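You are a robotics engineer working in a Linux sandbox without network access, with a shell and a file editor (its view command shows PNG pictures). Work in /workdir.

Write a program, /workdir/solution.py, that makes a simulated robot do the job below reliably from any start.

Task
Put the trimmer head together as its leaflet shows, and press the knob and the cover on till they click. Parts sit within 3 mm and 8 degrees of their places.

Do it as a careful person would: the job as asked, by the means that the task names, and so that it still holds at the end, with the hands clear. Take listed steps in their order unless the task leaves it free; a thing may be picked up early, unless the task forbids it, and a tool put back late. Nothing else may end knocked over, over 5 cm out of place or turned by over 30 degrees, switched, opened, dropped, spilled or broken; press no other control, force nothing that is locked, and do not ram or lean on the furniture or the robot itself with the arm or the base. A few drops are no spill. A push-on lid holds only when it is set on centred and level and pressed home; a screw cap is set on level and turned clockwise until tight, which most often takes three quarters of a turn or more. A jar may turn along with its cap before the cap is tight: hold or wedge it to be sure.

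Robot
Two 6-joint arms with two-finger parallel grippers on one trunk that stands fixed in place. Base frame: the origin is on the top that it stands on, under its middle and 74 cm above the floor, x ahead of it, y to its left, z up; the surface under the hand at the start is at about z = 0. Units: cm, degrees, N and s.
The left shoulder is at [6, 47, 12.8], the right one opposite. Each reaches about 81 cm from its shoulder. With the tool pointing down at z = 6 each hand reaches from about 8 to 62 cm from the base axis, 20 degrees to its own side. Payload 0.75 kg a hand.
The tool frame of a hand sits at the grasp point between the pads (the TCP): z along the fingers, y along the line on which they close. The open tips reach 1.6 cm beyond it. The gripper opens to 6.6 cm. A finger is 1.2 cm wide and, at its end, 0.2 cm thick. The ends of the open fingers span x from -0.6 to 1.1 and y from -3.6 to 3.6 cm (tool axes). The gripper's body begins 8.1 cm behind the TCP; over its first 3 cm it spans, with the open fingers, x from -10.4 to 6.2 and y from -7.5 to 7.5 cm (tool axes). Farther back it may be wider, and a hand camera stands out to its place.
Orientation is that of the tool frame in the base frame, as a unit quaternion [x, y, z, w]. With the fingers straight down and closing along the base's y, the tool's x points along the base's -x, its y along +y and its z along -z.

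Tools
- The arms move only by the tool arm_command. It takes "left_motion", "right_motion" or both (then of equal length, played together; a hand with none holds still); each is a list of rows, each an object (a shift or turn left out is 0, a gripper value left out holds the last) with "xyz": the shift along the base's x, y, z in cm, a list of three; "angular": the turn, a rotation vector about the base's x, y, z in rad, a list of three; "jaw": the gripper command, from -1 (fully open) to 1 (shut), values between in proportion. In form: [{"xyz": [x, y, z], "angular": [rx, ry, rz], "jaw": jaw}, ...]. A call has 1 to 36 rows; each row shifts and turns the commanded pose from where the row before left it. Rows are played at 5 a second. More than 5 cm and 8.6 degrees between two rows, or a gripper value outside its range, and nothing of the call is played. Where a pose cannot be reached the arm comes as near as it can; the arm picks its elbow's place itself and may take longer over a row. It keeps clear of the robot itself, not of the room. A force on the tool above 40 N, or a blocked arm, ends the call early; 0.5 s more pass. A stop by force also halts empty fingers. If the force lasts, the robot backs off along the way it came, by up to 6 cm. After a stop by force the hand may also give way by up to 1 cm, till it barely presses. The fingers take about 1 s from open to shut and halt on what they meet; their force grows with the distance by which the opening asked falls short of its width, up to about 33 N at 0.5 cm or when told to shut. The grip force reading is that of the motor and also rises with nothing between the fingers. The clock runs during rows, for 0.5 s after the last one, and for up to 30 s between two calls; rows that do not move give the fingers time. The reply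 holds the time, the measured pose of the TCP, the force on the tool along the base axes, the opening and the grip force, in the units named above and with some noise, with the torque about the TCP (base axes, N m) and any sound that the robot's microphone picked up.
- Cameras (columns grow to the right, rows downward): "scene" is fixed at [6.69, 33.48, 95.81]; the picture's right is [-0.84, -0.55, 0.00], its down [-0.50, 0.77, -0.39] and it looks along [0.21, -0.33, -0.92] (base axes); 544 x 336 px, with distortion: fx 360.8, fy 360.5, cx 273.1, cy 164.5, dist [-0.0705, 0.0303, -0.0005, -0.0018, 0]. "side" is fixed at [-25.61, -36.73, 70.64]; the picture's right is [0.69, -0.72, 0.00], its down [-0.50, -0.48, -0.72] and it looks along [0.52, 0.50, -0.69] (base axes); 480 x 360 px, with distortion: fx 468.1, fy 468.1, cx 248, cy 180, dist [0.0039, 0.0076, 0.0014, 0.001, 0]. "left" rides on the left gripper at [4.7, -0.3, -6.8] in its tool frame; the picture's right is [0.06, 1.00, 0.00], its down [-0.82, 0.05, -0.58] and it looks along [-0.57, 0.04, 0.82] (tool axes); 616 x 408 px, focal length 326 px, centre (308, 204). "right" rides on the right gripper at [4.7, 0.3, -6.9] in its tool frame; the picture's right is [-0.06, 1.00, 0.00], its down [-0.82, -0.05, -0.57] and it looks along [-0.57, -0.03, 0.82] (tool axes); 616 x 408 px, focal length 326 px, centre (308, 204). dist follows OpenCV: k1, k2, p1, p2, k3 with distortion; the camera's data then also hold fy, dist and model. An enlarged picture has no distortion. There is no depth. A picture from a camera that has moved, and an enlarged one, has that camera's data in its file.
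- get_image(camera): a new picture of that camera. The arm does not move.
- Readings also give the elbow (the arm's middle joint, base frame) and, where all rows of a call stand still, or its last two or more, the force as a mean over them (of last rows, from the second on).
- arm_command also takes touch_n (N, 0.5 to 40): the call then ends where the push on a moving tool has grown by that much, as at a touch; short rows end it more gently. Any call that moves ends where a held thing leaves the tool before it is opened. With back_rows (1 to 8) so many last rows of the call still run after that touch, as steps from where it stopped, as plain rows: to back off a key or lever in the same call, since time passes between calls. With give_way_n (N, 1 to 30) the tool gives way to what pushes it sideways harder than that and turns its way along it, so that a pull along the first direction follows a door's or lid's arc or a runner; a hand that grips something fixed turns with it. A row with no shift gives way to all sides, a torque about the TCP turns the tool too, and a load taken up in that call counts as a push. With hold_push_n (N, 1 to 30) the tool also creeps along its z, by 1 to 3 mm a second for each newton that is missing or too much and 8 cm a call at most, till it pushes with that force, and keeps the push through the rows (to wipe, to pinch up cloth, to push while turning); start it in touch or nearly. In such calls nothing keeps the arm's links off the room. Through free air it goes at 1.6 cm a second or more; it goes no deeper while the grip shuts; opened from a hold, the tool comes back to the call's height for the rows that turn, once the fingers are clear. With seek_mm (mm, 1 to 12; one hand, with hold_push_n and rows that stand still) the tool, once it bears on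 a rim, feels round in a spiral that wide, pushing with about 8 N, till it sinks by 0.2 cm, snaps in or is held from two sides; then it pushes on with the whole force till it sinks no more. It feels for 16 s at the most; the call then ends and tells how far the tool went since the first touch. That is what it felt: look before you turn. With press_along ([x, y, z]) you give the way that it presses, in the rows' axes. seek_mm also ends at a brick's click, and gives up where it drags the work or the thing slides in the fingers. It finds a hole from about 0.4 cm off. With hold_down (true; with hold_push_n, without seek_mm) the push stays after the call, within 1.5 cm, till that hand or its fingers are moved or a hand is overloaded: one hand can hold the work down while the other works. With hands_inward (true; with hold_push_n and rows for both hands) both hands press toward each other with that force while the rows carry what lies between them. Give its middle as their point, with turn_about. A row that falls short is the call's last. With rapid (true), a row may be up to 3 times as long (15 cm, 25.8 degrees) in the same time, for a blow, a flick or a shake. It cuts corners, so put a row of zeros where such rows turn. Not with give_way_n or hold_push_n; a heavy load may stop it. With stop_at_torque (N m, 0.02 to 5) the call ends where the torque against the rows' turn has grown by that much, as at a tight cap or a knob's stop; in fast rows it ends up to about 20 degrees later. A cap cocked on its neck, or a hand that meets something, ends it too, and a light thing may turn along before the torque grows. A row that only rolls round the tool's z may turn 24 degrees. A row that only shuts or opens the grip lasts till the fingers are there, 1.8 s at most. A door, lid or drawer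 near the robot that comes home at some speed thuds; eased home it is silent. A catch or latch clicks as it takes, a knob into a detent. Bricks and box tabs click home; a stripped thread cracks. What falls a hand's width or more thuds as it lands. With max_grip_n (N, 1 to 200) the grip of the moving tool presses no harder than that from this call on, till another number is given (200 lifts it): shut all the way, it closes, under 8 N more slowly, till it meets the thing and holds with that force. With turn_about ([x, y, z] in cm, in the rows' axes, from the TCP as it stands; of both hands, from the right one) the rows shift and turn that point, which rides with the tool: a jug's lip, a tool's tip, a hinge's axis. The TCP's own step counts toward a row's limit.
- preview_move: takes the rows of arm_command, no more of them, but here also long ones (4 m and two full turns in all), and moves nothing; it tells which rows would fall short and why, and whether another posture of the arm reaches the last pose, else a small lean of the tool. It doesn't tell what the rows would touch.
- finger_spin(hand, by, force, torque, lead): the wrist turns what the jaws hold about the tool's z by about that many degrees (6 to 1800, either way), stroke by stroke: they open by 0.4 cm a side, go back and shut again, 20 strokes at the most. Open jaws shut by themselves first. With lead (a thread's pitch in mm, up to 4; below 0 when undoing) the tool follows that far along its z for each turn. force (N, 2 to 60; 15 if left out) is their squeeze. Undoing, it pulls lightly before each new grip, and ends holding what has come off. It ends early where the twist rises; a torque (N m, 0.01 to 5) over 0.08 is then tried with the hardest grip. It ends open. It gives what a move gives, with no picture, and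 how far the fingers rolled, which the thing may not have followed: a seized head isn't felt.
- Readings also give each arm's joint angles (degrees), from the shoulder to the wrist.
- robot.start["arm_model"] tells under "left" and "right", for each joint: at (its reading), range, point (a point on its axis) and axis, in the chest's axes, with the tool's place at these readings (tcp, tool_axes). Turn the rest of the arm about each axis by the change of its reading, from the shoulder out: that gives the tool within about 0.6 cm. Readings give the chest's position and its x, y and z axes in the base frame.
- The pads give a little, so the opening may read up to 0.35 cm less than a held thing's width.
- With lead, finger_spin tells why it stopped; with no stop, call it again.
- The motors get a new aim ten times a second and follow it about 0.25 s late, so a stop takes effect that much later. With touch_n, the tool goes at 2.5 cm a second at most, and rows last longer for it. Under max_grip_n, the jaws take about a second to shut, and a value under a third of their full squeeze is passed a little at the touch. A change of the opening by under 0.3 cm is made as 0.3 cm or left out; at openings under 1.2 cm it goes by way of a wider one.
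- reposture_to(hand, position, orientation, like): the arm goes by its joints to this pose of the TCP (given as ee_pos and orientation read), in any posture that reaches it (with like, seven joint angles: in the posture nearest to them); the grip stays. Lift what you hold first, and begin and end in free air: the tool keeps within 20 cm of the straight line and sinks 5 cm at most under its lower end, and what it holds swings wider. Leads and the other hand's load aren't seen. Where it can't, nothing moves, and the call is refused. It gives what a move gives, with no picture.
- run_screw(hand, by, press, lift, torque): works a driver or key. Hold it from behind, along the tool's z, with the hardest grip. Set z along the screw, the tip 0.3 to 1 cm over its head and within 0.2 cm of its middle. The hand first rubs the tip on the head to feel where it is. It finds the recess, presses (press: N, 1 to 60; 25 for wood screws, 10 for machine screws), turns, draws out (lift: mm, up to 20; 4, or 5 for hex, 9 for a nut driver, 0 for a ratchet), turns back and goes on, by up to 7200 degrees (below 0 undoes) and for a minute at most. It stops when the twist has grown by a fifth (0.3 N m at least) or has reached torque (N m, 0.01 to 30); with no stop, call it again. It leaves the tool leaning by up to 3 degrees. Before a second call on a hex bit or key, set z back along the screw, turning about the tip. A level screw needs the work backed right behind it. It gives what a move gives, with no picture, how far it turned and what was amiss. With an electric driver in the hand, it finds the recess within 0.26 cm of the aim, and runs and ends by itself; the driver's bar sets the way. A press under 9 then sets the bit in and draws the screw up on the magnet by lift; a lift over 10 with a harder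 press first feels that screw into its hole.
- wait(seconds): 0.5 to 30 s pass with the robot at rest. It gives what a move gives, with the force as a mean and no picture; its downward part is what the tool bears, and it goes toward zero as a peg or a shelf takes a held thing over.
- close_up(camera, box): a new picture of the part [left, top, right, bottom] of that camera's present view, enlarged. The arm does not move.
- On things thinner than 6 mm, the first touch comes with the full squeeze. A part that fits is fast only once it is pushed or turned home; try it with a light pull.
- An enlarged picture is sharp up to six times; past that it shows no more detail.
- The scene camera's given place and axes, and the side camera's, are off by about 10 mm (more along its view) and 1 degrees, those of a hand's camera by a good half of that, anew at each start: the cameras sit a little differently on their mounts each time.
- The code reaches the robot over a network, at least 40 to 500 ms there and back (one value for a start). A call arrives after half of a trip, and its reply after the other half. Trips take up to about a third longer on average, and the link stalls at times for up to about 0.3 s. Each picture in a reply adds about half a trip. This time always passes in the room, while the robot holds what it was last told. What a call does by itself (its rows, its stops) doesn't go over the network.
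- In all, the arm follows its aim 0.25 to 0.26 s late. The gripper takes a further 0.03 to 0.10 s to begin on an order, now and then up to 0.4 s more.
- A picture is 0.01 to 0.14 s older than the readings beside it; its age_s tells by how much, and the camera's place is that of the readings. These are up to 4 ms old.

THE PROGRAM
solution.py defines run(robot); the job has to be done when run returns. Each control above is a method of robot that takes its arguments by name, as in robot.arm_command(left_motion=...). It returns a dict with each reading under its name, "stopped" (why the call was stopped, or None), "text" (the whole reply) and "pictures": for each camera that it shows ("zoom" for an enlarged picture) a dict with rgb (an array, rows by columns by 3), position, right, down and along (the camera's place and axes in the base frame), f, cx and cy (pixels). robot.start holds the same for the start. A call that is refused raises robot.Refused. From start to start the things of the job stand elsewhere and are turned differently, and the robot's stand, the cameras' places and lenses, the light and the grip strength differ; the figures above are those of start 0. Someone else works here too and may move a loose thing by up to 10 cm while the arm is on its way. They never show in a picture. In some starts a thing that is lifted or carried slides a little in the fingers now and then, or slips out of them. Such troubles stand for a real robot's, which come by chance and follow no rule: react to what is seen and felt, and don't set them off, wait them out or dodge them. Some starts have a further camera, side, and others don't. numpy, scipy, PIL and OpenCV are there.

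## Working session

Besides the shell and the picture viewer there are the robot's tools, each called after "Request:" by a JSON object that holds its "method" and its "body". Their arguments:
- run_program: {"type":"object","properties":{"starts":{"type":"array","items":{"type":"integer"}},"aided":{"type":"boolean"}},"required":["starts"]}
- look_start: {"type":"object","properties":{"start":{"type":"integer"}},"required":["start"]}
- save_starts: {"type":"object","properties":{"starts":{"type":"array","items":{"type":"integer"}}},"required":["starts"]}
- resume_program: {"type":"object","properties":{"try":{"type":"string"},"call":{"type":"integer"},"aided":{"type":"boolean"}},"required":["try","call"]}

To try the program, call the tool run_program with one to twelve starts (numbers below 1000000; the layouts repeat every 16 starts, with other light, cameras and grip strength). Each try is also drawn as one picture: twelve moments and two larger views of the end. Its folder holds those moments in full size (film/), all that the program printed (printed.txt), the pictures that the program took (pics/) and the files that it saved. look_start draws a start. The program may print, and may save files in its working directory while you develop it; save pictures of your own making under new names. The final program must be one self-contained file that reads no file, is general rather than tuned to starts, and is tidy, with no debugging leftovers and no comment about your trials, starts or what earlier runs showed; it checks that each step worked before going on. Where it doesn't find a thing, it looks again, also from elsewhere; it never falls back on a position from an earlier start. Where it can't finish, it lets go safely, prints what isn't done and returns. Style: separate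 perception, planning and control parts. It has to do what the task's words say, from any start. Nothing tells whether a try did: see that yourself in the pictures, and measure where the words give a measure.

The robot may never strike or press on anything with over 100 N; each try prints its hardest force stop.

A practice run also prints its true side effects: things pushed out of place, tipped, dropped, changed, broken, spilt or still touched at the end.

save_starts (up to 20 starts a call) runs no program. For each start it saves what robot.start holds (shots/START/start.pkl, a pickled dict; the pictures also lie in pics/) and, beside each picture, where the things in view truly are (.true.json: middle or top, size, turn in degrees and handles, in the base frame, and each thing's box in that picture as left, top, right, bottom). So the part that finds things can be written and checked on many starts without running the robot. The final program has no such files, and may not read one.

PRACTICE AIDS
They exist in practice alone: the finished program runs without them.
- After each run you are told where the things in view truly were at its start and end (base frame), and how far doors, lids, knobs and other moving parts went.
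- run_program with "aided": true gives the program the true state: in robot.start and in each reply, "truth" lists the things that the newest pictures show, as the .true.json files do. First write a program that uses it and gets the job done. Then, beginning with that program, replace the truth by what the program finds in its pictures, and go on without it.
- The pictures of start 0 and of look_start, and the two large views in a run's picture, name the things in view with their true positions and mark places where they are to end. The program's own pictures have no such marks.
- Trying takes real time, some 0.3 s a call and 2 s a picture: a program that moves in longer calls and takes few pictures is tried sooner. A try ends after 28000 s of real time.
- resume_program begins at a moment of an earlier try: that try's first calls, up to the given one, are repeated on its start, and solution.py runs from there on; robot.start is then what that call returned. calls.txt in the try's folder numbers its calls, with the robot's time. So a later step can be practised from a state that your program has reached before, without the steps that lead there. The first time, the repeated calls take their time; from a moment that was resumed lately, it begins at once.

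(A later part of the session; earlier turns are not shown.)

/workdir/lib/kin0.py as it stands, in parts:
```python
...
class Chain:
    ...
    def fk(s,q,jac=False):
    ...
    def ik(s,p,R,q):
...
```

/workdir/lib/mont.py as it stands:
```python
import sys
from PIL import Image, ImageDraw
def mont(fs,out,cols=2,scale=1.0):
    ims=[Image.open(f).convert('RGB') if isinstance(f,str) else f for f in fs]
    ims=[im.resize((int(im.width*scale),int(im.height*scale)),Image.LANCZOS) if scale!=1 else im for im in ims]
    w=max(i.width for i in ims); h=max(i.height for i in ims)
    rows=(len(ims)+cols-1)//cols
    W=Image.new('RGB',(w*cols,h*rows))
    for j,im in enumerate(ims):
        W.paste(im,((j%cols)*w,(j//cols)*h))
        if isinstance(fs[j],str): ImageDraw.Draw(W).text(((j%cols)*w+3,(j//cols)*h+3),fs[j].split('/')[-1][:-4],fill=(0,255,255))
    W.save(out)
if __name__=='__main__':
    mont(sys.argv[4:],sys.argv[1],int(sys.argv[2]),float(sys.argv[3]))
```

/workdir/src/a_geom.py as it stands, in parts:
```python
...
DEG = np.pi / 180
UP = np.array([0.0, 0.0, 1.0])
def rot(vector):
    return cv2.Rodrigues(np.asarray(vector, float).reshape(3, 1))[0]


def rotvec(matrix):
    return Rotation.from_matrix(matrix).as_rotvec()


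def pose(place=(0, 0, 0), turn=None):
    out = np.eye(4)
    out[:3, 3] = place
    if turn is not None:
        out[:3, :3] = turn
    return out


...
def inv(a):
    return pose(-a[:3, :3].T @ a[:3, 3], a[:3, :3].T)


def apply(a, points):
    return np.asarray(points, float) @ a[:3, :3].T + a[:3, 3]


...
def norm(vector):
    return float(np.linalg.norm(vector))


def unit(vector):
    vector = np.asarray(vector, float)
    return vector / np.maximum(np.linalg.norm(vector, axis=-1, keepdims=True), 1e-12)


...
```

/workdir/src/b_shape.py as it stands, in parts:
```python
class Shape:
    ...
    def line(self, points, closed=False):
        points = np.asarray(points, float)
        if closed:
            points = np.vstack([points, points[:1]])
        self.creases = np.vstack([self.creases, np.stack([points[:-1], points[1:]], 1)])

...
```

```bash
cd /workdir && for r in 007 008 009; do echo == $r; head -c 2500 runs/${r}_start0/printed.txt; ls runs/${r}_start0; done; python3 - <<'EOF'
exec(open('/workdir/lib/dev.py').read())
L=pickle.load(open('runs/010_start0/log.pkl','rb'))
e=[e for e in L if e['name']=='get_image' and e['kw']['camera']=='right'][3]
print({k:v for k,v in e['pics']['right'].items() if k!='rgb'}); print({k:v for k,v in e['r'].items() if k!='truth'})
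e=[e for e in L if e['name']=='arm_command'][12]; print({k:v for k,v in e['r'].items() if k!='truth'})
EOF
```

```text
== 007
right hand would fall short: row 10, 11, 12, 13, 14, 15, 16, 17, 18, 19, 20, 21, 22, 23, 24, 25, 26, 27, 28, 29, 30, 31, 32, 33, 34 (row 10: the arm would meet the robot's body; short by 0.5 cm and 0.0 degrees; no clear posture reaches the last pose from here)
1.5 -38  22body  20body  16body  22body  22body  20body  31der)
1.5 -30  11body  10body  10body  10body  10body  10body  31der)
1.5 -20  13body  13body  12body  12body  12body  12body  13body
1.5 -10  15body  15body  15body  14body  14body  15body  15body
1.5 0  18body  17body  17body  17body  17body  17body  17body
1.5 10  20body  20body  19body  19body  19body  25der)  20body
1.5 15  25ched  25ched  25der)  25der)  25der)  25der)  25ched
12 -38   9body   9body   8body   8body   9body   8body  31der)
12 -30  11body  10body  10body  10body  10body  10body  31der)
12 -20  13body  13body  12body  12body  12body  12body  13body
12 -10  15body  15body  15body  14body  14body  15body  15body
12 0  18body  17body  17body  17body  17body  17body  17body
12 10  25ched  25ched  25ched  25ched  25ched  25ched  25ched
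12 15  25ched  25ched  25ched  25ched  25ched  25ched  25ched
calls.txt
film
film.png
pics
printed.txt
solution.py
== 008
none
[[-0.56  0.14 -0.56 -0.42  0.11 -0.42  0.21  0.07]
 [-0.48 -0.29 -0.47 -0.03 -0.61  0.19 -0.35 -0.35]
 [-1.25  0.45 -1.35 -0.89 -1.33  0.45  0.37  0.28]]
 mean [-0.18 -0.30 -0.41 -0.26 -0.09  0.96  0.74 -0.31 -0.31] 
 sd   [ 0.32  0.24  0.81  0.39  0.90  0.36  0.11  0.27  0.18]
k2.5 p1
[[-0.20 -0.29 -0.31 -0.15 -0.22 -0.29 -0.32 -0.36]
 [-0.33 -0.24 -0.37 -0.22 -0.23 -0.38 -0.40 -0.34]
 [-0.47 -0.34 -0.34 -0.33 -0.52 -0.63 -0.64 -0.60]]
 mean [-0.27 -0.31 -0.48 -0.19 -0.20  1.30  0.77 -0.58 -0.26] 
 sd   [ 0.07  0.07  0.13  0.06  0.06  0.29  0.06  0.30  0.13]
k4 p1
[[-0.37 -0.37 -0.35 -0.35 -0.31 -0.18 -0.34 -0.42]
 [-0.32 -0.27 -0.40 -0.34 -0.36 -0.42 -0.46 -0.33]
 [-0.55 -0.48 -0.45 -0.71 -0.50 -0.51 -0.73 -0.67]]
 mean [-0.34 -0.36 -0.57 -0.12 -0.25  1.56  0.72 -0.71 -0.16] 
 sd   [ 0.07  0.06  0.10  0.07  0.11  0.20  0.12  0.22  0.12]
k1.6 p2
[[-0.37 -0.37 -0.20 -0.31 -0.23 -0.21 -0.21 -0.26]
 [-0.44 -0.47 -0.42 -0.47 -0.54 -0.60 -0.56 -0.44]
 [-0.53 -0.47 -0.53 -0.53 -0.55 -0.52 -0.64 -0.54]]
 mean [-0.27 -0.49 -0.54 -0.27 -0.48  1.88  0.75 -0.86 -0.15] 
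 sd   [ 0.07  0.06  0.04  0.08  0.04  0.10  0.09  0.21  0.09]
k2 p2 short
[[-0.28 -0.32 -0.14 -0.24 -0.25 -0.19 -0.19 -0.17]
 [-0.57 -0.49 -0.57 -0.52 -0.43 -0.51 -0.48 -0.33]
 [-0.56 -0.49 -0.57 -0.51 -0.44 -0.53 -0.52 -0.38]]
 mean [-0.22 -0.49 -0.50 -0.31 -0.32  1.53  0.73 -0.48 -0.18] 
 sd   [ 0.06  0.07  0.06  0.07  0.16  0.33  0.10  0.25  0.07]
calls.txt
film
film.png
log.pkl
pics
printed.txt
solution.py
== 009
hold
[-0.23 -0.31 -0.24 -0.21 -0.24  0.88  0.73 -0.05 -0.26 -0.13 -0.27  0.89  0.68 -0.05 -0.18]
[-0.21 -0.29 -0.23 -0.22 -0.19  0.77  0.73  0.00 -0.27 -0.23 -0.27  0.89  0.68 -0.05 -0.18]
[-0.20 -0.27 -0.22 -0.19 -0.21  0.79  0.65 -0.07 -0.22 -0.23 -0.27  0.89  0.68 -0.05 -0.28]
[-0.18 -0.26 -0.21 -0.21 -0.18  0.71  0.65 -0.03 -0.24 -0.23 -0.27  0.79  0.68 -0.05 -0.28]
[-0.17 -0.26 -0.20 -0.22 -0.17  0.69  0.65 -0.01 -0.25 -0.23 -0.27  0.79  0.68 -0.15 -0.28]
joint 0 step 0.04
[[ 0.00 -0.00 -0.01 -0.04 -0.07 -0.03 -0.03 -0.03  0.00  0.02  0.02  0.04  0.05  0.03  0.04  0.13  0.23  0.23  0.18  0.21  0.32  0.33  0.48  0.50  0.49  0.50]
 [ 0.00 -0.01  0.02 -0.04 -0.08 -0.10 -0.09 -0.10 -0.10 -0.09 -0.08 -0.07 -0.09 -0.14 -0.13 -0.09 -0.13 -0.12 -0.11 -0.09 -0.14 -0.14 -0.09 -0.09 -0.07 -0.07]
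 [ 0.00 -0.01 -0.07  0.02  0.01  0.03 -0.02 -0.03 -0.04 -0.06 -0.10 -0.12 -0.11 -0.04 -0.07 -0.20 -0.14 -0.18 -0.21 -0.25 -0.23 -0.26 -0.27 -0.30 -0.33 -0.36]
 [ 0.00 -0.00 -0.00  0.09  0.08 -0.00 -0.00 -0.00 -0.00 -0.00 -0.00 -0.00 -0.00  0.08  0.08 -0.00 -0.00 -0.00  0.17  0.17  0.09  0.09  0.09  0.09  0.17  0.17]
 [ 0.00  0.02  0.05 -0.05 -0.01  0.07  0.11  0.13  0.15  0.15  0.18  0.19  0.20  0.10  0.13  0.29  0.27  0.29  0.32  0.35  0.30  0.32  0.29  0.31  0.24  0.27]
 [ 0.00  0.00 -0.00 -0.06 -0.09 -0.03 -0.02 -0.02 -0.11 -0.09 -0.08 -0.07 -0.06 -0.10 -0.08 -0.08 -0.13 -0.13 -0.22 -0.19 -0.17 -0.15 -0.00  0.01 -0.17 -0.15]]
[[ 0.00  0.00  0.01  0.01  0.03  0.01  0.01  0.01 -0.01 -0.02 -0.02 -0.03 -0.04 -0.05 -0.06 -0.10 -0.18 -0.18 -0.19 -0.21 -0.26 -0.27 -0.38 -0.39 -0.39 -0.40]
 [ 0.00  0.00  0.01  0.01 -0.01 -0.04 -0.03 -0.03 -0.02 -0.01  0.00  0.01  0.01  0.02  0.03  0.05  0.07  0.08  0.09  0.11  0.15  0.16  0.23  0.24  0.28  0.29]
 [ 0.00  0.01  0.02  0.03  0.06  0.07  0.09  0.10  0.11  0.11  0.12  0.12  0.13  0.14  0.15  0.18  0.18  0.19  0.20  0.21  0.24  0.25  0.22  0.23  0.23  0.24]]
joint 1 step 0.07
[[ 0.00  0.01 -0.02 -0.02 -0.02 -0.02 -0.01 -0.04 -0.03 -0.01 -0.00 -0.01 -0.01 -0.03 -0.00 -0.00 -0.02  0.02  0.03 -0.01 -0.01 -0.01 -0.05 -0.01  0.04 -0.03]
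 [ 0.00  0.01  0.04  0.04  0.05  0.05  0.01 -0.00  0.01  0.07  0.04  0.05  0.10  0.16  0.17  0.22  0.39  0.76  0.78  0.82  0.82  0.80  0.85  0.85  0.93  1.06]
 [ 0.00 -0.05 -0.14 -0.14 -0.19 -0.19 -0.09 -0.07 -0.10 -0.15 -0.08 -0.09 -0.15 -0.15 -0.20 -0.16 -0.14 -0.27 -0.30 -0.33 -0.32 -0.27 -0.30 -0.26 -0.30 -0.29]
 [ 0.00 -0.00  0.01  0.01  0.01  0.01 -0.00  0.09  0.09  0.01  0.01  0.01  0.02  0.18  0.calls.txt
film
film.png
log.pkl
pics
printed.txt
solution.py
{'position': array([38.46, -8.38, 17.14]), 'right': array([-0.8  , -0.599,  0.043]), 'down': array([-0.424,  0.614,  0.665]), 'along': array([-0.425,  0.514, -0.745]), 'f': 326.0, 'cx': 308.0, 'cy': 204.0, 'age_s': 0.027}
{'stopped': None, 'text': 'taken', 'taken': ''}
{'stopped': None, 'text': "clock: 31.1\nleft_ee_pos: [29.95, 44.72, 25.26]\nleft_orientation: [-0.001, 1.0, -0.006, -0.001]\nleft_contact_force: [0.6, -0.7, -1.1]\nleft_mean force: [0.37, -0.78, -0.46]\nleft_ft_torque: [-0.03, -0.02, 0.06]\nleft_gripper_width: 6.6\nleft_gripper_force: 0.0\nleft_joint angles: [4.9, -22.2, 0.0, 107.6, 0.7, 94.7, 4.9]\nleft_elbow: [0.22, 47.51, 42.81]\nright_ee_pos: [35.02, -4.11, 10.78]\nright_orientation: [0.905, -0.421, -0.061, -0.009]\nright_contact_force: [-7.6, -9.7, -1.9]\nright_mean force: [-7.87, -8.8, -1.67]\nright_ft_torque: [-0.01, -0.08, -0.07]\nright_gripper_width: 6.6\nright_gripper_force: 0.1\nright_joint angles: [53.2, 34.9, 0.0, 61.5, 7.1, 84.0, -77.8]\nright_elbow: [19.22, -29.31, 33.99]\nright joints allow a turn about the tool's z of: [250.0, -90.0]\nchest position: [-0.0, -0.01, 12.8]\nchest axes: [[1.0, 0.0, 0.0], [0.0, 1.0, 0.0], [0.0, 0.0, 1.0]]", 'clock': 31.1, 'left_ee_pos': [29.95, 44.72, 25.26], 'left_orientation': [-0.001, 1.0, -0.006, -0.001], 'left_contact_force': [0.6, -0.7, -1.1], 'left_mean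 force': [0.37, -0.78, -0.46], 'left_ft_torque': [-0.03, -0.02, 0.06], 'left_gripper_width': 6.6, 'left_gripper_force': 0.0, 'left_joint angles': [4.9, -22.2, 0.0, 107.6, 0.7, 94.7, 4.9], 'left_elbow': [0.22, 47.51, 42.81], 'right_ee_pos': [35.02, -4.11, 10.78], 'right_orientation': [0.905, -0.421, -0.061, -0.009], 'right_contact_force': [-7.6, -9.7, -1.9], 'right_mean force': [-7.87, -8.8, -1.67], 'right_ft_torque': [-0.01, -0.08, -0.07], 'right_gripper_width': 6.6, 'right_gripper_force': 0.1, 'right_joint angles': [53.2, 34.9, 0.0, 61.5, 7.1, 84.0, -77.8], 'right_elbow': [19.22, -29.31, 33.99], "right joints allow a turn about the tool's z of": [250.0, -90.0], 'chest position': [-0.0, -0.01, 12.8], 'chest axes': [[1.0, 0.0, 0.0], [0.0, 1.0, 0.0], [0.0, 0.0, 1.0]]}
```

```bash
cd /workdir && cat > tmp/t1.py <<'EOF'
exec(open('/workdir/lib/dev.py').read()); exec(open('/workdir/lib/kin0.py').read())
for run,side in(('009_start0','right'),('008_start0','right'),('010_start0','right'),('010_start0','left'),('010_start8','right'),('010_start8','left'),('010_start14','right')):
    L=pickle.load(open(f'runs/{run}/log.pkl','rb')); C=Chain(L[0]['r'],side); D=[];T=[];Q=[];G=[]
    for e in L:
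        r=e['r']
        if 'left_ee_pos' not in r: continue
        if 'out of reach' in r['text'] or r['stopped']: break
        if side+'_mean force' not in r: continue
        q=np.radians(r[side+'_joint angles'])[C.use]
        cp,cq=e['cmd'][side]; qc=C.ik(cp,Rot.from_quat(cq).as_matrix(),q)
        p,R,J,P=C.fk(q,True); J=J.copy(); J[:3]/=100
        tau=J.T@np.r_[r[side+'_mean force'],r[side+'_ft_torque']]
        D.append((qc-q)/DEG); T.append(tau); Q.append(q)
    D=np.array(D);T=np.array(T); print(run,side,len(D))
    for j in range(6):
        k,c=np.polyfit(T[:,j],D[:,j],1); print('   j',j,'deg/Nm %.3f off %.2f  res %.3f  sdD %.2f  range D %.2f %.2f  tau %.2f %.2f'%(k,c,np.std(D[:,j]-k*T[:,j]-c),D[:,j].std(),D[:,j].min(),D[:,j].max(),T[:,j].min(),T[:,j].max()))
for k in range(16):
    s=pickle.load(open(f'shots/{k}/start.pkl','rb')); print(k,s['chest position'],s['arm_model']['left']['point'][1],s['arm_model']['right']['point'][1],s['left_ee_pos'],s['right_ee_pos'],list(s['pictures']))
EOF
python3 tmp/t1.py
```

```text
009_start0 right 8
   j 0 deg/Nm -0.620 off 0.29  res 0.041  sdD 0.06  range D 0.13 0.33  tau -0.05 0.15
   j 1 deg/Nm -0.068 off 0.24  res 0.097  sdD 0.10  range D -0.03 0.27  tau 0.12 1.12
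   j 2 deg/Nm -0.001 off -0.93  res 0.111  sdD 0.11  range D -1.09 -0.79  tau -0.65 1.78
   j 3 deg/Nm -0.448 off -0.71  res 0.038  sdD 0.04  range D -0.78 -0.68  tau -0.11 0.06
   j 4 deg/Nm -0.129 off 0.20  res 0.096  sdD 0.11  range D 0.05 0.35  tau -0.61 0.84
   j 5 deg/Nm 0.567 off 0.32  res 0.157  sdD 0.16  range D 0.18 0.68  tau -0.03 0.06
008_start0 right 0Traceback (most recent call last):
  File "/workdir/tmp/t1.py", line 16, in <module>
    k,c=np.polyfit(T[:,j],D[:,j],1); print('   j',j,'deg/Nm %.3f off %.2f  res %.3f  sdD %.2f  range D %.2f %.2f  tau %.2f %.2f'%(k,c,np.std(D[:,j]-k*T[:,j]-c),D[:,j].std(),D[:,j].min(),D[:,j].max(),T[:,j].min(),T[:,j].max()))
                   ~^^^^^
IndexError: too many indices for array: array is 1-dimensional, but 2 were indexed
```

```bash
cd /workdir && sed -i "s/    D=np.array(D);T=np.array(T); print(run,side,len(D))/    D=np.array(D);T=np.array(T); print(run,side,len(D))\n    if len(D)<4: continue/" tmp/t1.py && python3 tmp/t1.py
```

```text
009_start0 right 8
   j 0 deg/Nm -0.620 off 0.29  res 0.041  sdD 0.06  range D 0.13 0.33  tau -0.05 0.15
   j 1 deg/Nm -0.068 off 0.24  res 0.097  sdD 0.10  range D -0.03 0.27  tau 0.12 1.12
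   j 2 deg/Nm -0.001 off -0.93  res 0.111  sdD 0.11  range D -1.09 -0.79  tau -0.65 1.78
   j 3 deg/Nm -0.448 off -0.71  res 0.038  sdD 0.04  range D -0.78 -0.68  tau -0.11 0.06
   j 4 deg/Nm -0.129 off 0.20  res 0.096  sdD 0.11  range D 0.05 0.35  tau -0.61 0.84
   j 5 deg/Nm 0.567 off 0.32  res 0.157  sdD 0.16  range D 0.18 0.68  tau -0.03 0.06
008_start0 right 0
010_start0 right 46
   j 0 deg/Nm -0.185 off 0.51  res 0.396  sdD 0.40  range D -1.07 1.29  tau -0.99 0.75
   j 1 deg/Nm 0.224 off -0.12  res 0.796  sdD 0.81  range D -2.21 1.15  tau -0.84 1.73
   j 2 deg/Nm -0.099 off 0.67  res 1.202  sdD 1.22  range D -1.99 4.12  tau -3.51 3.59
   j 3 deg/Nm -3.180 off -0.46  res 0.571  sdD 0.66  range D -1.43 1.33  tau -0.16 0.22
   j 4 deg/Nm -0.019 off -1.55  res 1.231  sdD 1.23  range D -4.67 0.56  tau -3.07 3.11
   j 5 deg/Nm 0.879 off 0.33  res 0.358  sdD 0.36  range D -1.10 1.10  tau -0.09 0.12
010_start0 left 46
   j 0 deg/Nm 0.485 off -0.00  res 0.202  sdD 0.23  range D -0.92 0.64  tau -0.72 0.85
   j 1 deg/Nm 1.074 off -0.25  res 0.808  sdD 0.91  range D -5.12 0.87  tau -0.91 1.47
   j 2 deg/Nm -0.360 off 0.58  res 1.043  sdD 1.15  range D -1.91 7.49  tau -3.60 3.44
   j 3 deg/Nm -1.056 off -0.59  res 0.553  sdD 0.56  range D -1.61 1.63  tau -0.11 0.19
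   j 4 deg/Nm 0.288 off -0.63  res 0.705  sdD 0.78  range D -4.91 0.93  tau -3.68 2.84
   j 5 deg/Nm 1.177 off -0.06  res 0.305  sdD 0.31  range D -0.99 1.26  tau -0.13 0.10
010_start8 right 58
   j 0 deg/Nm 0.080 off 0.70  res 0.315  sdD 0.32  range D -0.07 1.17  tau -0.62 0.61
   j 1 deg/Nm 0.182 off -0.52  res 0.795  sdD 0.81  range D -2.80 1.47  tau -1.79 2.41
   j 2 deg/Nm -0.145 off 0.53  res 1.375  sdD 1.41  range D -2.83 4.99  tau -3.95 4.22
   j 3 deg/Nm -2.721 off -0.53  res 0.477  sdD 0.57  range D -1.62 1.01  tau -0.30 0.24
   j 4 deg/Nm 0.036 off -0.66  res 1.038  sdD 1.04  range D -4.61 1.00  tau -3.31 3.75
   j 5 deg/Nm 0.433 off 0.74  res 0.330  sdD 0.33  range D -0.12 1.44  tau -0.11 0.14
010_start8 left 58
   j 0 deg/Nm 0.109 off 0.38  res 0.384  sdD 0.38  range D -0.83 0.64  tau -0.49 0.76
   j 1 deg/Nm 0.199 off -0.37  res 0.691  sdD 0.71  range D -3.20 1.41  tau -1.62 1.88
   j 2 deg/Nm -0.060 off 0.73  res 1.059  sdD 1.06  range D -2.45 5.77  tau -3.70 4.02
   j 3 deg/Nm -2.460 off -0.59  res 0.613  sdD 0.66  range D -1.42 1.50  tau -0.18 0.28
   j 4 deg/Nm -0.048 off -0.80  res 0.944  sdD 0.95  range D -5.24 1.02  tau -3.01 3.25
   j 5 deg/Nm 0.337 off 0.47  res 0.293  sdD 0.29  range D -0.62 0.69  tau -0.15 0.13
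010_start14 right 58
   j 0 deg/Nm -0.109 off 0.11  res 0.387  sdD 0.39  range D -0.43 1.69  tau -0.87 0.88
   j 1 deg/Nm -0.012 off -0.31  res 0.526  sdD 0.53  range D -2.42 0.47  tau -1.13 2.06
   j 2 deg/Nm 0.100 off 0.38  res 0.738  sdD 0.76  range D -1.00 4.06  tau -3.57 3.62
   j 3 deg/Nm -1.834 off 0.09  res 0.586  sdD 0.64  range D -1.45 1.28  tau -0.33 0.26
   j 4 deg/Nm -0.231 off -0.52  res 0.640  sdD 0.72  range D -3.58 0.64  tau -3.15 3.29
   j 5 deg/Nm -0.417 off -0.13  res 0.459  sdD 0.46  range D -0.70 1.14  tau -0.14 0.17
0 [-0.0, -0.01, 12.8] [6.0, 47.0, 0.0] [6.0, -47.0, 0.0] [37.27, 18.89, 21.56] [32.56, -13.61, 24.47] ['scene', 'right', 'left', 'side']
1 [0.03, -0.0, 12.8] [6.0, 47.0, 0.0] [6.0, -47.0, 0.0] [36.48, 20.32, 21.52] [32.45, -13.76, 24.05] ['scene', 'right', 'left', 'side']
2 [-0.01, -0.0, 12.8] [6.0, 47.0, 0.0] [6.0, -47.0, 0.0] [32.91, 40.22, 33.25] [35.02, -2.53, 21.17] ['scene', 'right', 'left', 'side']
3 [0.0, 0.0, 12.8] [6.0, 47.0, 0.0] [6.0, -47.0, 0.0] [34.88, 4.7, 21.33] [33.91, -24.44, 25.8] ['scene', 'right', 'left', 'side']
4 [0.01, 0.0, 12.81] [6.0, 47.0, 0.0] [6.0, -47.0, 0.0] [32.06, 14.74, 21.47] [31.8, -15.25, 24.79] ['scene', 'right', 'left', 'side']
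5 [0.01, -0.01, 12.81] [6.0, 47.0, 0.0] [6.0, -47.0, 0.0] [32.18, 26.77, 25.59] [35.05, -2.69, 21.65] ['scene', 'right', 'left', 'side']
6 [-0.0, -0.01, 12.79] [6.0, 47.0, 0.0] [6.0, -47.0, 0.0] [38.99, 32.6, 21.56] [28.78, 0.69, 21.34] ['scene', 'right', 'left', 'side']
7 [-0.01, 0.01, 12.8] [6.0, 47.0, 0.0] [6.0, -47.0, 0.0] [31.34, 34.02, 23.74] [39.45, -46.92, 20.19] ['scene', 'right', 'left', 'side']
8 [-0.01, -0.01, 12.82] [6.0, 47.0, 0.0] [6.0, -47.0, 0.0] [31.95, 15.07, 21.49] [32.96, -12.34, 24.4] ['scene', 'right', 'left', 'side']
9 [0.01, 0.01, 12.8] [6.0, 47.0, 0.0] [6.0, -47.0, 0.0] [39.6, 47.01, 26.45] [29.95, -42.59, 27.1] ['scene', 'right', 'left', 'side']
10 [-0.01, 0.01, 12.81] [6.0, 47.0, 0.0] [6.0, -47.0, 0.0] [33.9, 31.58, 25.27] [28.26, -5.04, 26.28] ['scene', 'right', 'left', 'side']
11 [0.0, -0.01, 12.81] [6.0, 47.0, 0.0] [6.0, -47.0, 0.0] [43.08, 32.43, 21.52] [34.61, -5.99, 21.31] ['scene', 'right', 'left', 'side']
12 [0.0, 0.01, 12.8] [6.0, 47.0, 0.0] [6.0, -47.0, 0.0] [30.6, 17.83, 25.5] [31.99, -14.56, 21.46] ['scene', 'right', 'left', 'side']
13 [-0.01, -0.01, 12.79] [6.0, 47.0, 0.0] [6.0, -47.0, 0.0] [34.49, 39.78, 29.82] [28.76, 0.06, 21.28] ['scene', 'right', 'left', 'side']
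14 [0.0, 0.01, 12.8] [6.0, 47.0, 0.0] [6.0, -47.0, 0.0] [28.45, 30.8, 34.27] [39.48, -46.97, 20.21] ['scene', 'right', 'left', 'side']
15 [0.01, 0.01, 12.8] [6.0, 47.0, 0.0] [6.0, -47.0, 0.0] [32.56, 13.79, 23.89] [27.98, -6.69, 26.53] ['scene', 'right', 'left', 'side']
```

```bash
cd /workdir && cat > src/e_chain.py <<'EOF'


class Chain:
    """One arm's six joints, as the robot describes them."""

    USED = [0, 1, 3, 4, 5, 6]

    def __init__(self, start, side):
        model = start["arm_model"][side]
        chest = pose(start["chest position"], np.transpose(start["chest axes"]))
        self.points = apply(chest, np.array(model["point"])[self.USED])
        self.axes = unit(np.array(model["axis"])[self.USED] @ chest[:3, :3].T)
        self.tool = chest @ pose(model["tcp"], squared_up(np.transpose(model["tool_axes"])))
        self.limits = np.radians(model["range"])[self.USED]
        self.tool, self.points, self.axes = self.forward(-np.radians(model["at"])[self.USED])
        self.shoulder, self.wrist = self.points[1], apply(inv(self.tool), self.points[4])

    def forward(self, angles):
        """The tool's pose, and a point and the direction of each joint's axis."""
        link, points, axes = np.eye(4), np.zeros((6, 3)), np.zeros((6, 3))
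        for k, (point, axis) in enumerate(zip(self.points, self.axes)):
            points[k], axes[k] = apply(link, point), link[:3, :3] @ axis
            turn = rot(axis * angles[k])
            link = link @ pose(point - turn @ point, turn)
        return link @ self.tool, points, axes

    def at(self, angles):
        return self.forward(angles)[0]

    def jacobian(self, angles, point=(0, 0, 0)):
        """Shift of a point of the tool, and the tool's turn, for each joint."""
        tool, points, axes = self.forward(angles)
        return np.vstack([np.cross(axes, apply(tool, point) - points).T, axes.T])

    def solve(self, target):
        """The joint angles for a pose, with the elbow up, or None beyond the arm's length."""
        def turn_between(a, b, axis):
            return np.arctan2(np.cross(a, b) @ axis, a @ b - (a @ axis) * (b @ axis))

        goal = apply(target, self.wrist) - self.shoulder
        upper, lower = self.points[2] - self.shoulder, self.points[4] - self.points[2]
        bend = (goal @ goal - upper @ upper - lower @ lower) / (2 * norm(upper) * norm(lower))
        if abs(bend) >= 1:
            return None
        waist = turn_between(np.cross(self.axes[1], UP), goal, self.axes[0])
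        elbow = np.arccos(bend) - turn_between(upper, lower, self.axes[2])
        link = rot(self.axes[0] * waist)
        stretch = upper + rot(self.axes[2] * elbow) @ lower
        shoulder = turn_between(stretch, goal @ link, self.axes[1])
        link = link @ rot(self.axes[1] * (shoulder + elbow))
        rest = link.T @ target[:3, :3] @ self.tool[:3, :3].T
        roll, across, spin = self.axes[3:]
        pitch = np.arccos(np.clip(spin @ rest @ spin, -1, 1))
        forearm = turn_between(rot(across * pitch) @ spin, rest @ spin, roll)
        rest = (rot(roll * forearm) @ rot(across * pitch)).T @ rest
        return np.array([waist, shoulder, elbow, forearm, pitch, turn_between(across, rest @ across, spin)])

    def read(self, reply, side):
        """The joint angles that agree best with a reply's rounded angles and tool pose."""
        angles = np.radians(reply[side + "_joint angles"])[self.USED]
        told = pose(reply[side + "_ee_pos"], Rotation.from_quat(reply[side + "_orientation"]).as_matrix())
        weights = 1 / np.r_[[0.012] * 3, [0.06 * DEG] * 3, [0.05 * DEG] * 6]
        system = np.vstack([self.jacobian(angles), np.eye(6)]) * weights[:, None]
        miss = np.r_[gap(self.at(angles), told), np.zeros(6)] * weights
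        return angles + np.linalg.lstsq(system, miss, rcond=None)[0]
EOF
cat >> src/a_geom.py <<'EOF'


def squared_up(matrix):
    u, _, v = np.linalg.svd(matrix)
    return u @ v


def gap(a, b):
    """The shift and the turn, in the outer frame's axes, that take pose a to pose b."""
    return np.r_[b[:3, 3] - a[:3, 3], rotvec(b[:3, :3] @ a[:3, :3].T)]
EOF
cat > tmp/t2.py <<'EOF'
exec(open('/workdir/lib/dev.py').read())
import time
L=pickle.load(open(f'runs/010_start8/log.pkl','rb'))
for side in('left','right'):
    C=Chain(L[0]['r'],side); E=[];F=[]
    print(C.points,C.axes,C.tool,C.wrist)
    t=time.time()
    for e in L:
        r=e['r']
        if 'left_ee_pos' not in r: continue
        q=C.read(r,side); q2=C.solve(C.at(q)); E.append((q2-q)/DEG); F.append(np.r_[q/DEG-np.array(r[side+'_joint angles'])[C.USED],C.at(q)[:3,3]-r[side+'_ee_pos'],C.forward(q)[1][2]-r[side+'_elbow']])
    print((time.time()-t)/len(E),np.abs(E).max(0),'\n',np.mean(F,0),'\n',np.std(F,0))
EOF
python3 tmp/t2.py
```

```text
[[ 5.999 46.989  8.02 ]
 [ 5.999 46.989 12.82 ]
 [11.956 46.99  42.82 ]
 [11.953 46.984 62.818]
 [11.952 46.991 72.813]
 [11.953 46.99  83.286]] [[ 0.  0. -1.]
 [ 0.  1.  0.]
 [ 0.  1. -0.]
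 [ 0. -0. -1.]
 [ 0.  1. -0.]
 [-0.  0. -1.]] [[ 1.     0.001 -0.001 11.939]
 [-0.001  1.    -0.    46.987]
 [ 0.001  0.     1.    92.788]
 [ 0.     0.     0.     1.   ]] [ -0.002   0.004 -19.975]
0.0010421923057517813 [0.009 0.043 0.086 0.001 0.043 0.009] 
 [-0.042  0.008  0.017 -0.019 -0.006 -0.007  0.    -0.007  0.003  0.014 -0.01   0.035] 
 [0.033 0.024 0.019 0.019 0.02  0.017 0.003 0.005 0.002 0.035 0.021 0.036]
[[  5.981 -47.011   8.02 ]
 [  5.981 -47.011  12.82 ]
 [ 11.931 -47.009  42.823]
 [ 11.934 -47.013  62.82 ]
 [ 11.931 -47.012  72.823]
 [ 11.926 -47.016  83.295]] [[ 0.  0.  1.]
 [ 0.  1.  0.]
 [ 0.  1. -0.]
 [-0.  0.  1.]
 [ 0.  1. -0.]
 [-0.  0.  1.]] [[  1.     -0.001  -0.001  11.922]
 [  0.001   1.     -0.    -47.012]
 [  0.001   0.      1.     92.796]
 [  0.      0.      0.      1.   ]] [ -0.009  -0.    -19.974]
0.001033784157067687 [0.009 0.042 0.079 0.002 0.037 0.009] 
 [ 0.007  0.036  0.001  0.003 -0.022 -0.003 -0.003 -0.003  0.002 -0.005  0.012  0.015] 
 [0.022 0.027 0.028 0.019 0.02  0.015 0.004 0.004 0.003 0.027 0.028 0.022]
```

```bash
cd /workdir && python3 - <<'EOF'
s=open('src/e_chain.py').read()
s=s.replace("""        return np.array([waist, shoulder, elbow, forearm, pitch, turn_between(across, rest @ across, spin)])
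""","""        angles = np.array([waist, shoulder, elbow, forearm, pitch, turn_between(across, rest @ across, spin)])
        return angles + np.linalg.lstsq(self.jacobian(angles), gap(self.at(angles), target), rcond=1e-3)[0]
""")
open('src/e_chain.py','w').write(s)
EOF
mkdir -p exp && cat > exp/log.py <<'EOF'


import pickle
np.set_printoptions(precision=2, suppress=True, linewidth=170)
class Logged:
    def __init__(s, robot):
        s._r = robot; s.start = robot.start; s.Refused = robot.Refused; s.tag = ''
        s.log = [dict(name='start', kw={}, r={k: v for k, v in robot.start.items() if k != 'pictures'}, pics=robot.start.get('pictures'), tag='')]
    def __getattr__(s, name):
        f = getattr(s._r, name)
        def call(**kw):
            r = f(**kw)
            s.log.append(dict(name=name, kw=kw, r={k: v for k, v in r.items() if k != 'pictures'}, pics=r.get('pictures'), tag=s.tag))
            return r
        return call
    def save(s, **more):
        pickle.dump(s.log, open('log.pkl', 'wb'))
        if more: pickle.dump(more, open('more.pkl', 'wb'))
EOF
cat > exp/pulse.py <<'EOF'
def run(robot):
    robot=Logged(robot); side='right'; C=Chain(robot.start,side); S=dict(aim=C.read(robot.start,side))
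    def play(qs):
        rows=[]
        for q in qs:
            g=gap(C.at(S['aim']),C.at(q)); S['aim']=q; rows.append(dict(xyz=g[:3].tolist(),angular=g[3:].tolist()))
        r=robot.arm_command(**{side+'_motion':rows}); S['q']=C.read(r,side); return S['q']
    band=np.radians([.33,.85,-.28,.2,.22,.15]); rng=np.random.default_rng(0); out=[]
    for xy in((36,-18),(32,-2)):
        goal=C.solve(pose((*xy,12),rot(UP*1.0)@np.diag([-1.,1,-1]))); a=S['aim']
        play([a+(goal-a)*k/20 for k in range(1,21)])
        def centre():
            play([goal+band*a*s for a in np.linspace(2.2,0.5,8) for s in(1,1,-1,-1)]+[goal]); return play([goal]*2)
        for rep in range(12):
            q0=centre(); sag=q0-goal; print(sag/DEG)
            for k in range(16):
                amp=abs(band)*rng.uniform(0.3,3,6)*np.where(abs(S['q']-q0)>0.3*DEG,-np.sign(S['q']-q0),rng.choice([-1,1],6)); n=[1,2,4][k%3]
                before=S['q']; base=before-sag
                after=play([base+amp]*n+[base]); out.append((xy[1],n,amp,after-before,before-q0))
    robot.save(out=out)
EOF
cat > mk.sh <<'EOF'
#!/bin/bash
cd /workdir; if [ -n "$1" ]; then cat src/*.py exp/log.py "$@" > solution.py; else cat src/*.py > solution.py; fi; python3 -m py_compile solution.py
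EOF
chmod +x mk.sh; ./mk.sh exp/pulse.py
```

```text
(no output)
```

Request:
{"method": "run_program", "body": {"starts": [7], "aided": true}}

```text
start 7: the program ran to its end; ended at 747 s after 434 calls; force stops 0; side effects: none; picture: runs/011_start7/film.png
truly, at the start (base frame, cm): trimmer head housing middle [36.6, 23.9, 1.9], turned -48.0 degrees; line eyelet middle [16.7, 9.5, 0.9], turned 106.0 degrees; line eyelet middle [22.5, 22.8, 0.9], turned 59.0 degrees; drive hub middle [44.1, 5.7, 1.1], turned -92.0 degrees; bump spring middle [33.9, 11.1, 1.3], turned 137.0 degrees; wound spool middle [22.0, 39.9, 2.2], turned -73.0 degrees; bump knob middle [32.4, 2.3, 1.4], turned 74.0 degrees; spool cover middle [28.9, -22.4, 1.4], turned -78.0 degrees; trimmer head leaflet middle [59.2, -7.7, 13.3], turned -83.0 degrees
truly, at the end (base frame, cm): trimmer head housing middle [36.6, 23.9, 1.9], turned -48.0 degrees; line eyelet middle [16.7, 9.5, 0.9], turned 106.0 degrees; line eyelet middle [22.5, 22.8, 0.9], turned 59.0 degrees; drive hub middle [44.1, 5.7, 1.1], turned -92.0 degrees; bump spring middle [33.9, 11.1, 1.3], turned 137.0 degrees; wound spool middle [22.0, 39.9, 2.2], turned -73.0 degrees; bump knob middle [32.4, 2.3, 1.4], turned 74.0 degrees; spool cover middle [28.9, -22.4, 1.4], turned -78.0 degrees; trimmer head leaflet middle [59.2, -7.7, 13.3], turned -83.0 degrees
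[-0.33  0.05  0.46  0.19 -0.39 -0.57]
[-0.33  0.08  0.55  0.27 -0.25 -0.48]
[-0.18  0.14  0.6   0.23 -0.15 -0.36]
[-0.25 -0.02  0.54  0.23 -0.47 -0.45]
[-0.22  0.01  0.57  0.23 -0.2  -0.25]
[-0.15  0.21  0.3   0.18  0.04 -0.16]
[-0.19 -0.07  0.57  0.3  -0.   -0.37]
[-0.15  0.01  0.41  0.21 -0.07 -0.06]
[-0.36 -0.14  0.78  0.21  0.16 -0.65]
[-0.28 -0.05  0.62  0.19 -0.13 -0.39]
[-0.3   0.05  0.54  0.21 -0.16 -0.34]
[-0.15 -0.19  0.77  0.18 -0.02 -0.16]
[-0.05  0.26  1.   -0.08 -0.46  0.05]
[-0.07  0.05  1.2  -0.2  -0.47 -0.13]
[-0.04  0.23  1.3   0.   -0.79 -0.13]
[-0.2   0.11  1.4  -0.18 -0.58 -0.02]
[-0.15  0.14  1.5  -0.01 -0.85 -0.11]
[-0.28  0.18  1.2  -0.09 -0.76 -0.22]
[-0.25 -0.07  1.51  0.03 -0.66 -0.21]
[-0.19  0.1   1.37 -0.09 -0.95 -0.12]
[-0.25  0.03  1.33 -0.1  -0.85 -0.2 ]
[-0.32  0.42  1.08 -0.08 -0.84 -0.29]
[-0.37  0.53  0.53  0.01 -0.32 -0.25]
[-0.47  0.68  0.47 -0.07 -0.75 -0.53]
```

```bash
cd /workdir && cat >> lib/dev.py <<'EOF'
def plot(series,xl=None,yl=None,size=(380,280),title='',lines=False):
    im=Image.new('RGB',size,'white'); d=ImageDraw.Draw(im); X=np.concatenate([np.ravel(s[0]) for s in series]); Y=np.concatenate([np.ravel(s[1]) for s in series])
    xl=xl or (X.min(),X.max()+1e-9); yl=yl or (Y.min(),Y.max()+1e-9)
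    f=lambda x,y:(30+(x-xl[0])/(xl[1]-xl[0])*(size[0]-40),size[1]-20-(y-yl[0])/(yl[1]-yl[0])*(size[1]-35))
    def ticks(l):
        s=10**np.floor(np.log10((l[1]-l[0])/4)); s*=[k for k in(1,2,5,10) if (l[1]-l[0])/(s*k)<=9][0]; return np.arange(np.ceil(l[0]/s)*s,l[1],s)
    for t in ticks(xl): d.line([f(t,yl[0]),f(t,yl[1])],fill=(120,)*3 if abs(t)<1e-9 else (220,)*3); d.text((f(t,yl[0])[0]-8,size[1]-16),'%.3g'%round(t,6),fill='black')
    for t in ticks(yl): d.line([f(xl[0],t),f(xl[1],t)],fill=(120,)*3 if abs(t)<1e-9 else (220,)*3); d.text((1,f(0,t)[1]-5),'%.3g'%round(t,6),fill='black')
    for s,c in zip(series,['red','green','blue','orange','purple','black','cyan']*9):
        P=[f(x,y) for x,y in zip(np.ravel(s[0]),np.ravel(s[1]))]
        if lines: d.line(P,fill=c)
        for u,v in P: d.ellipse([u-1,v-1,u+1,v+1],fill=c)
    d.text((40,1),title,fill='black'); return im
def sheet(ims,cols,path='/workdir/tmp/m.png'):
    w=max(i.width for i in ims); h=max(i.height for i in ims); out=Image.new('RGB',(w*cols,h*-(-len(ims)//cols)))
    for k,i in enumerate(ims): out.paste(i,(k%cols*w,k//cols*h))
    out.save(path)
EOF
python3 - <<'EOF'
exec(open('/workdir/lib/dev.py').read())
out=pickle.load(open('runs/011_start7/more.pkl','rb'))['out']
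ims=[]
for j in range(6):
    ims.append(plot([([o[2][j]/DEG for o in out if o[1]==n],[o[3][j]/DEG for o in out if o[1]==n]) for n in(1,2,4)],title=f'joint {j}',size=(520,400)))
sheet(ims,3)
EOF
```

```text
(no output)
```

View /workdir/tmp/m.png

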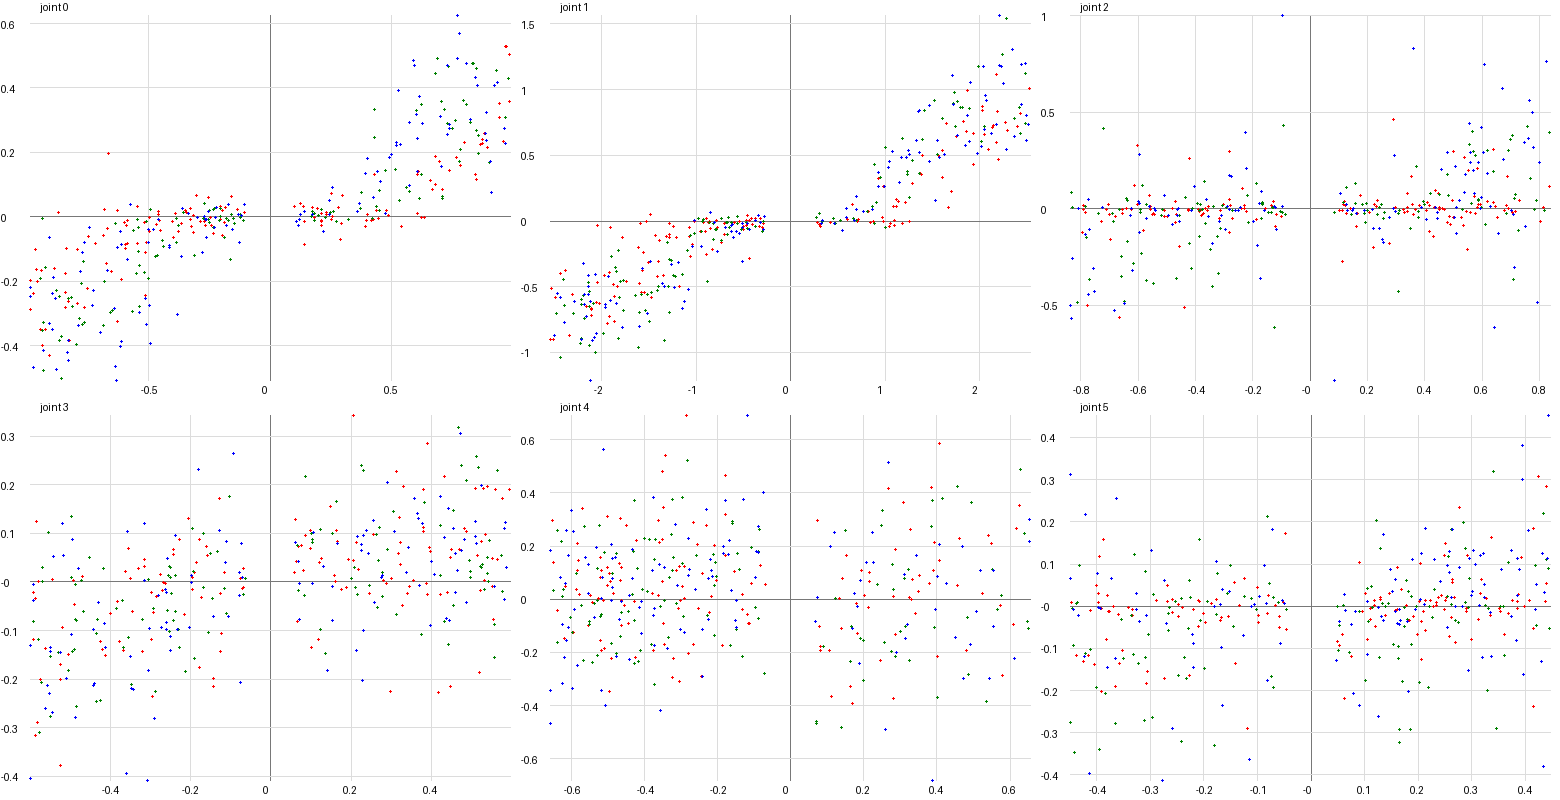

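```bash
cd /workdir && sed -n '/^def run/,$p' runs/009_start0/solution.py; python3 - <<'EOF'
exec(open('/workdir/lib/dev.py').read())
L=pickle.load(open('runs/009_start0/log.pkl','rb')); C=Chain(L[0]['r'],'right'); Q=[];A=[];P=[];PA=[]
for e in L[2:]:
    r=e['r']
    if 'left_ee_pos' not in r: continue
    cp,cq=e['cmd']['right']; Q.append(C.read(r,'right')); A.append(C.solve(pose(cp,Rotation.from_quat(cq).as_matrix()))); P.append(r['right_ee_pos']); PA.append(cp)
Q=np.array(Q);A=np.array(A); n=np.arange(len(Q)); P=np.array(P);PA=np.array(PA)
ims=[plot([(n,(A[:,j]-A[0,j])/DEG),(n,(Q[:,j]-A[0,j])/DEG)],title=f'joint {j}',size=(800,240),lines=True) for j in range(6)]
ims+=[plot([(n,PA[:,j]-PA[0,j]),(n,P[:,j]-PA[0,j])],title='xyz'[j],size=(800,240),lines=True) for j in range(3)]
sheet(ims,2)
EOF
```

```text
def run(robot):
    B=Bot(robot); R=B.arm['right']; L=B.arm['left']
    C=Chain(robot.start,'right')
    np.set_printoptions(precision=2,suppress=True,linewidth=190,floatmode='fixed',sign=' ')
    try:
        L.goto([30,40,28],down())
        R.goto([28,-3,9],down(40))
        q0=C.ik(R.cp,R.cr.as_matrix(),np.radians(B.st['right_joint angles'])[C.use]); p0=R.cp.copy(); r0=R.cr
        def play(offs):
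            rows=[]; p,M=R.cp,R.cr.as_matrix()
            for o in offs:
                p1,M1=C.fk(q0+np.radians(o)); rows.append({'xyz':(p1-p).tolist(),'angular':rotv(M1@M.T).tolist()}); p,M=p1,M1
            R.cmd(rows)
        def meas():
            c=B.pic('right')
            q=np.radians(B.st['right_joint angles'])[C.use]; qi=C.ik(R.p,R.r.as_matrix(),q)
            return R.p-p0,np.degrees(qi-q0),np.degrees(q-q0)
        def err():
            q=np.radians(B.st['right_joint angles'])[C.use]; qi=C.ik(R.p,R.r.as_matrix(),q)
            return np.r_[R.p-p0,np.degrees(qi-q0),np.degrees(q-q0)]
        d=np.array([.33,.85,-.28,.2,.22,.15])
        def shake(o=0): play([o+d*k*(1 if (j//2)%2 else -1) for j,k in enumerate(np.linspace(1.8,.5,16))]+[o+0*d])
        shake()
        print('hold')
        for i in range(5):
            R.cmd([{}]*15); print(err())
        for j,st in [(0,.04),(1,.07),(4,.05)]:
            shake(); e=np.eye(6)[j]; E=[]
            for i in range(26):
                play([e*st*i]); E.append(err())
            E=np.array(E); print('joint',j,'step',st); print(E[:,3:9].T-E[0,3:9][:,None]); print(E[:,:3].T-E[0,:3][:,None])
    finally:
        B.save()
```

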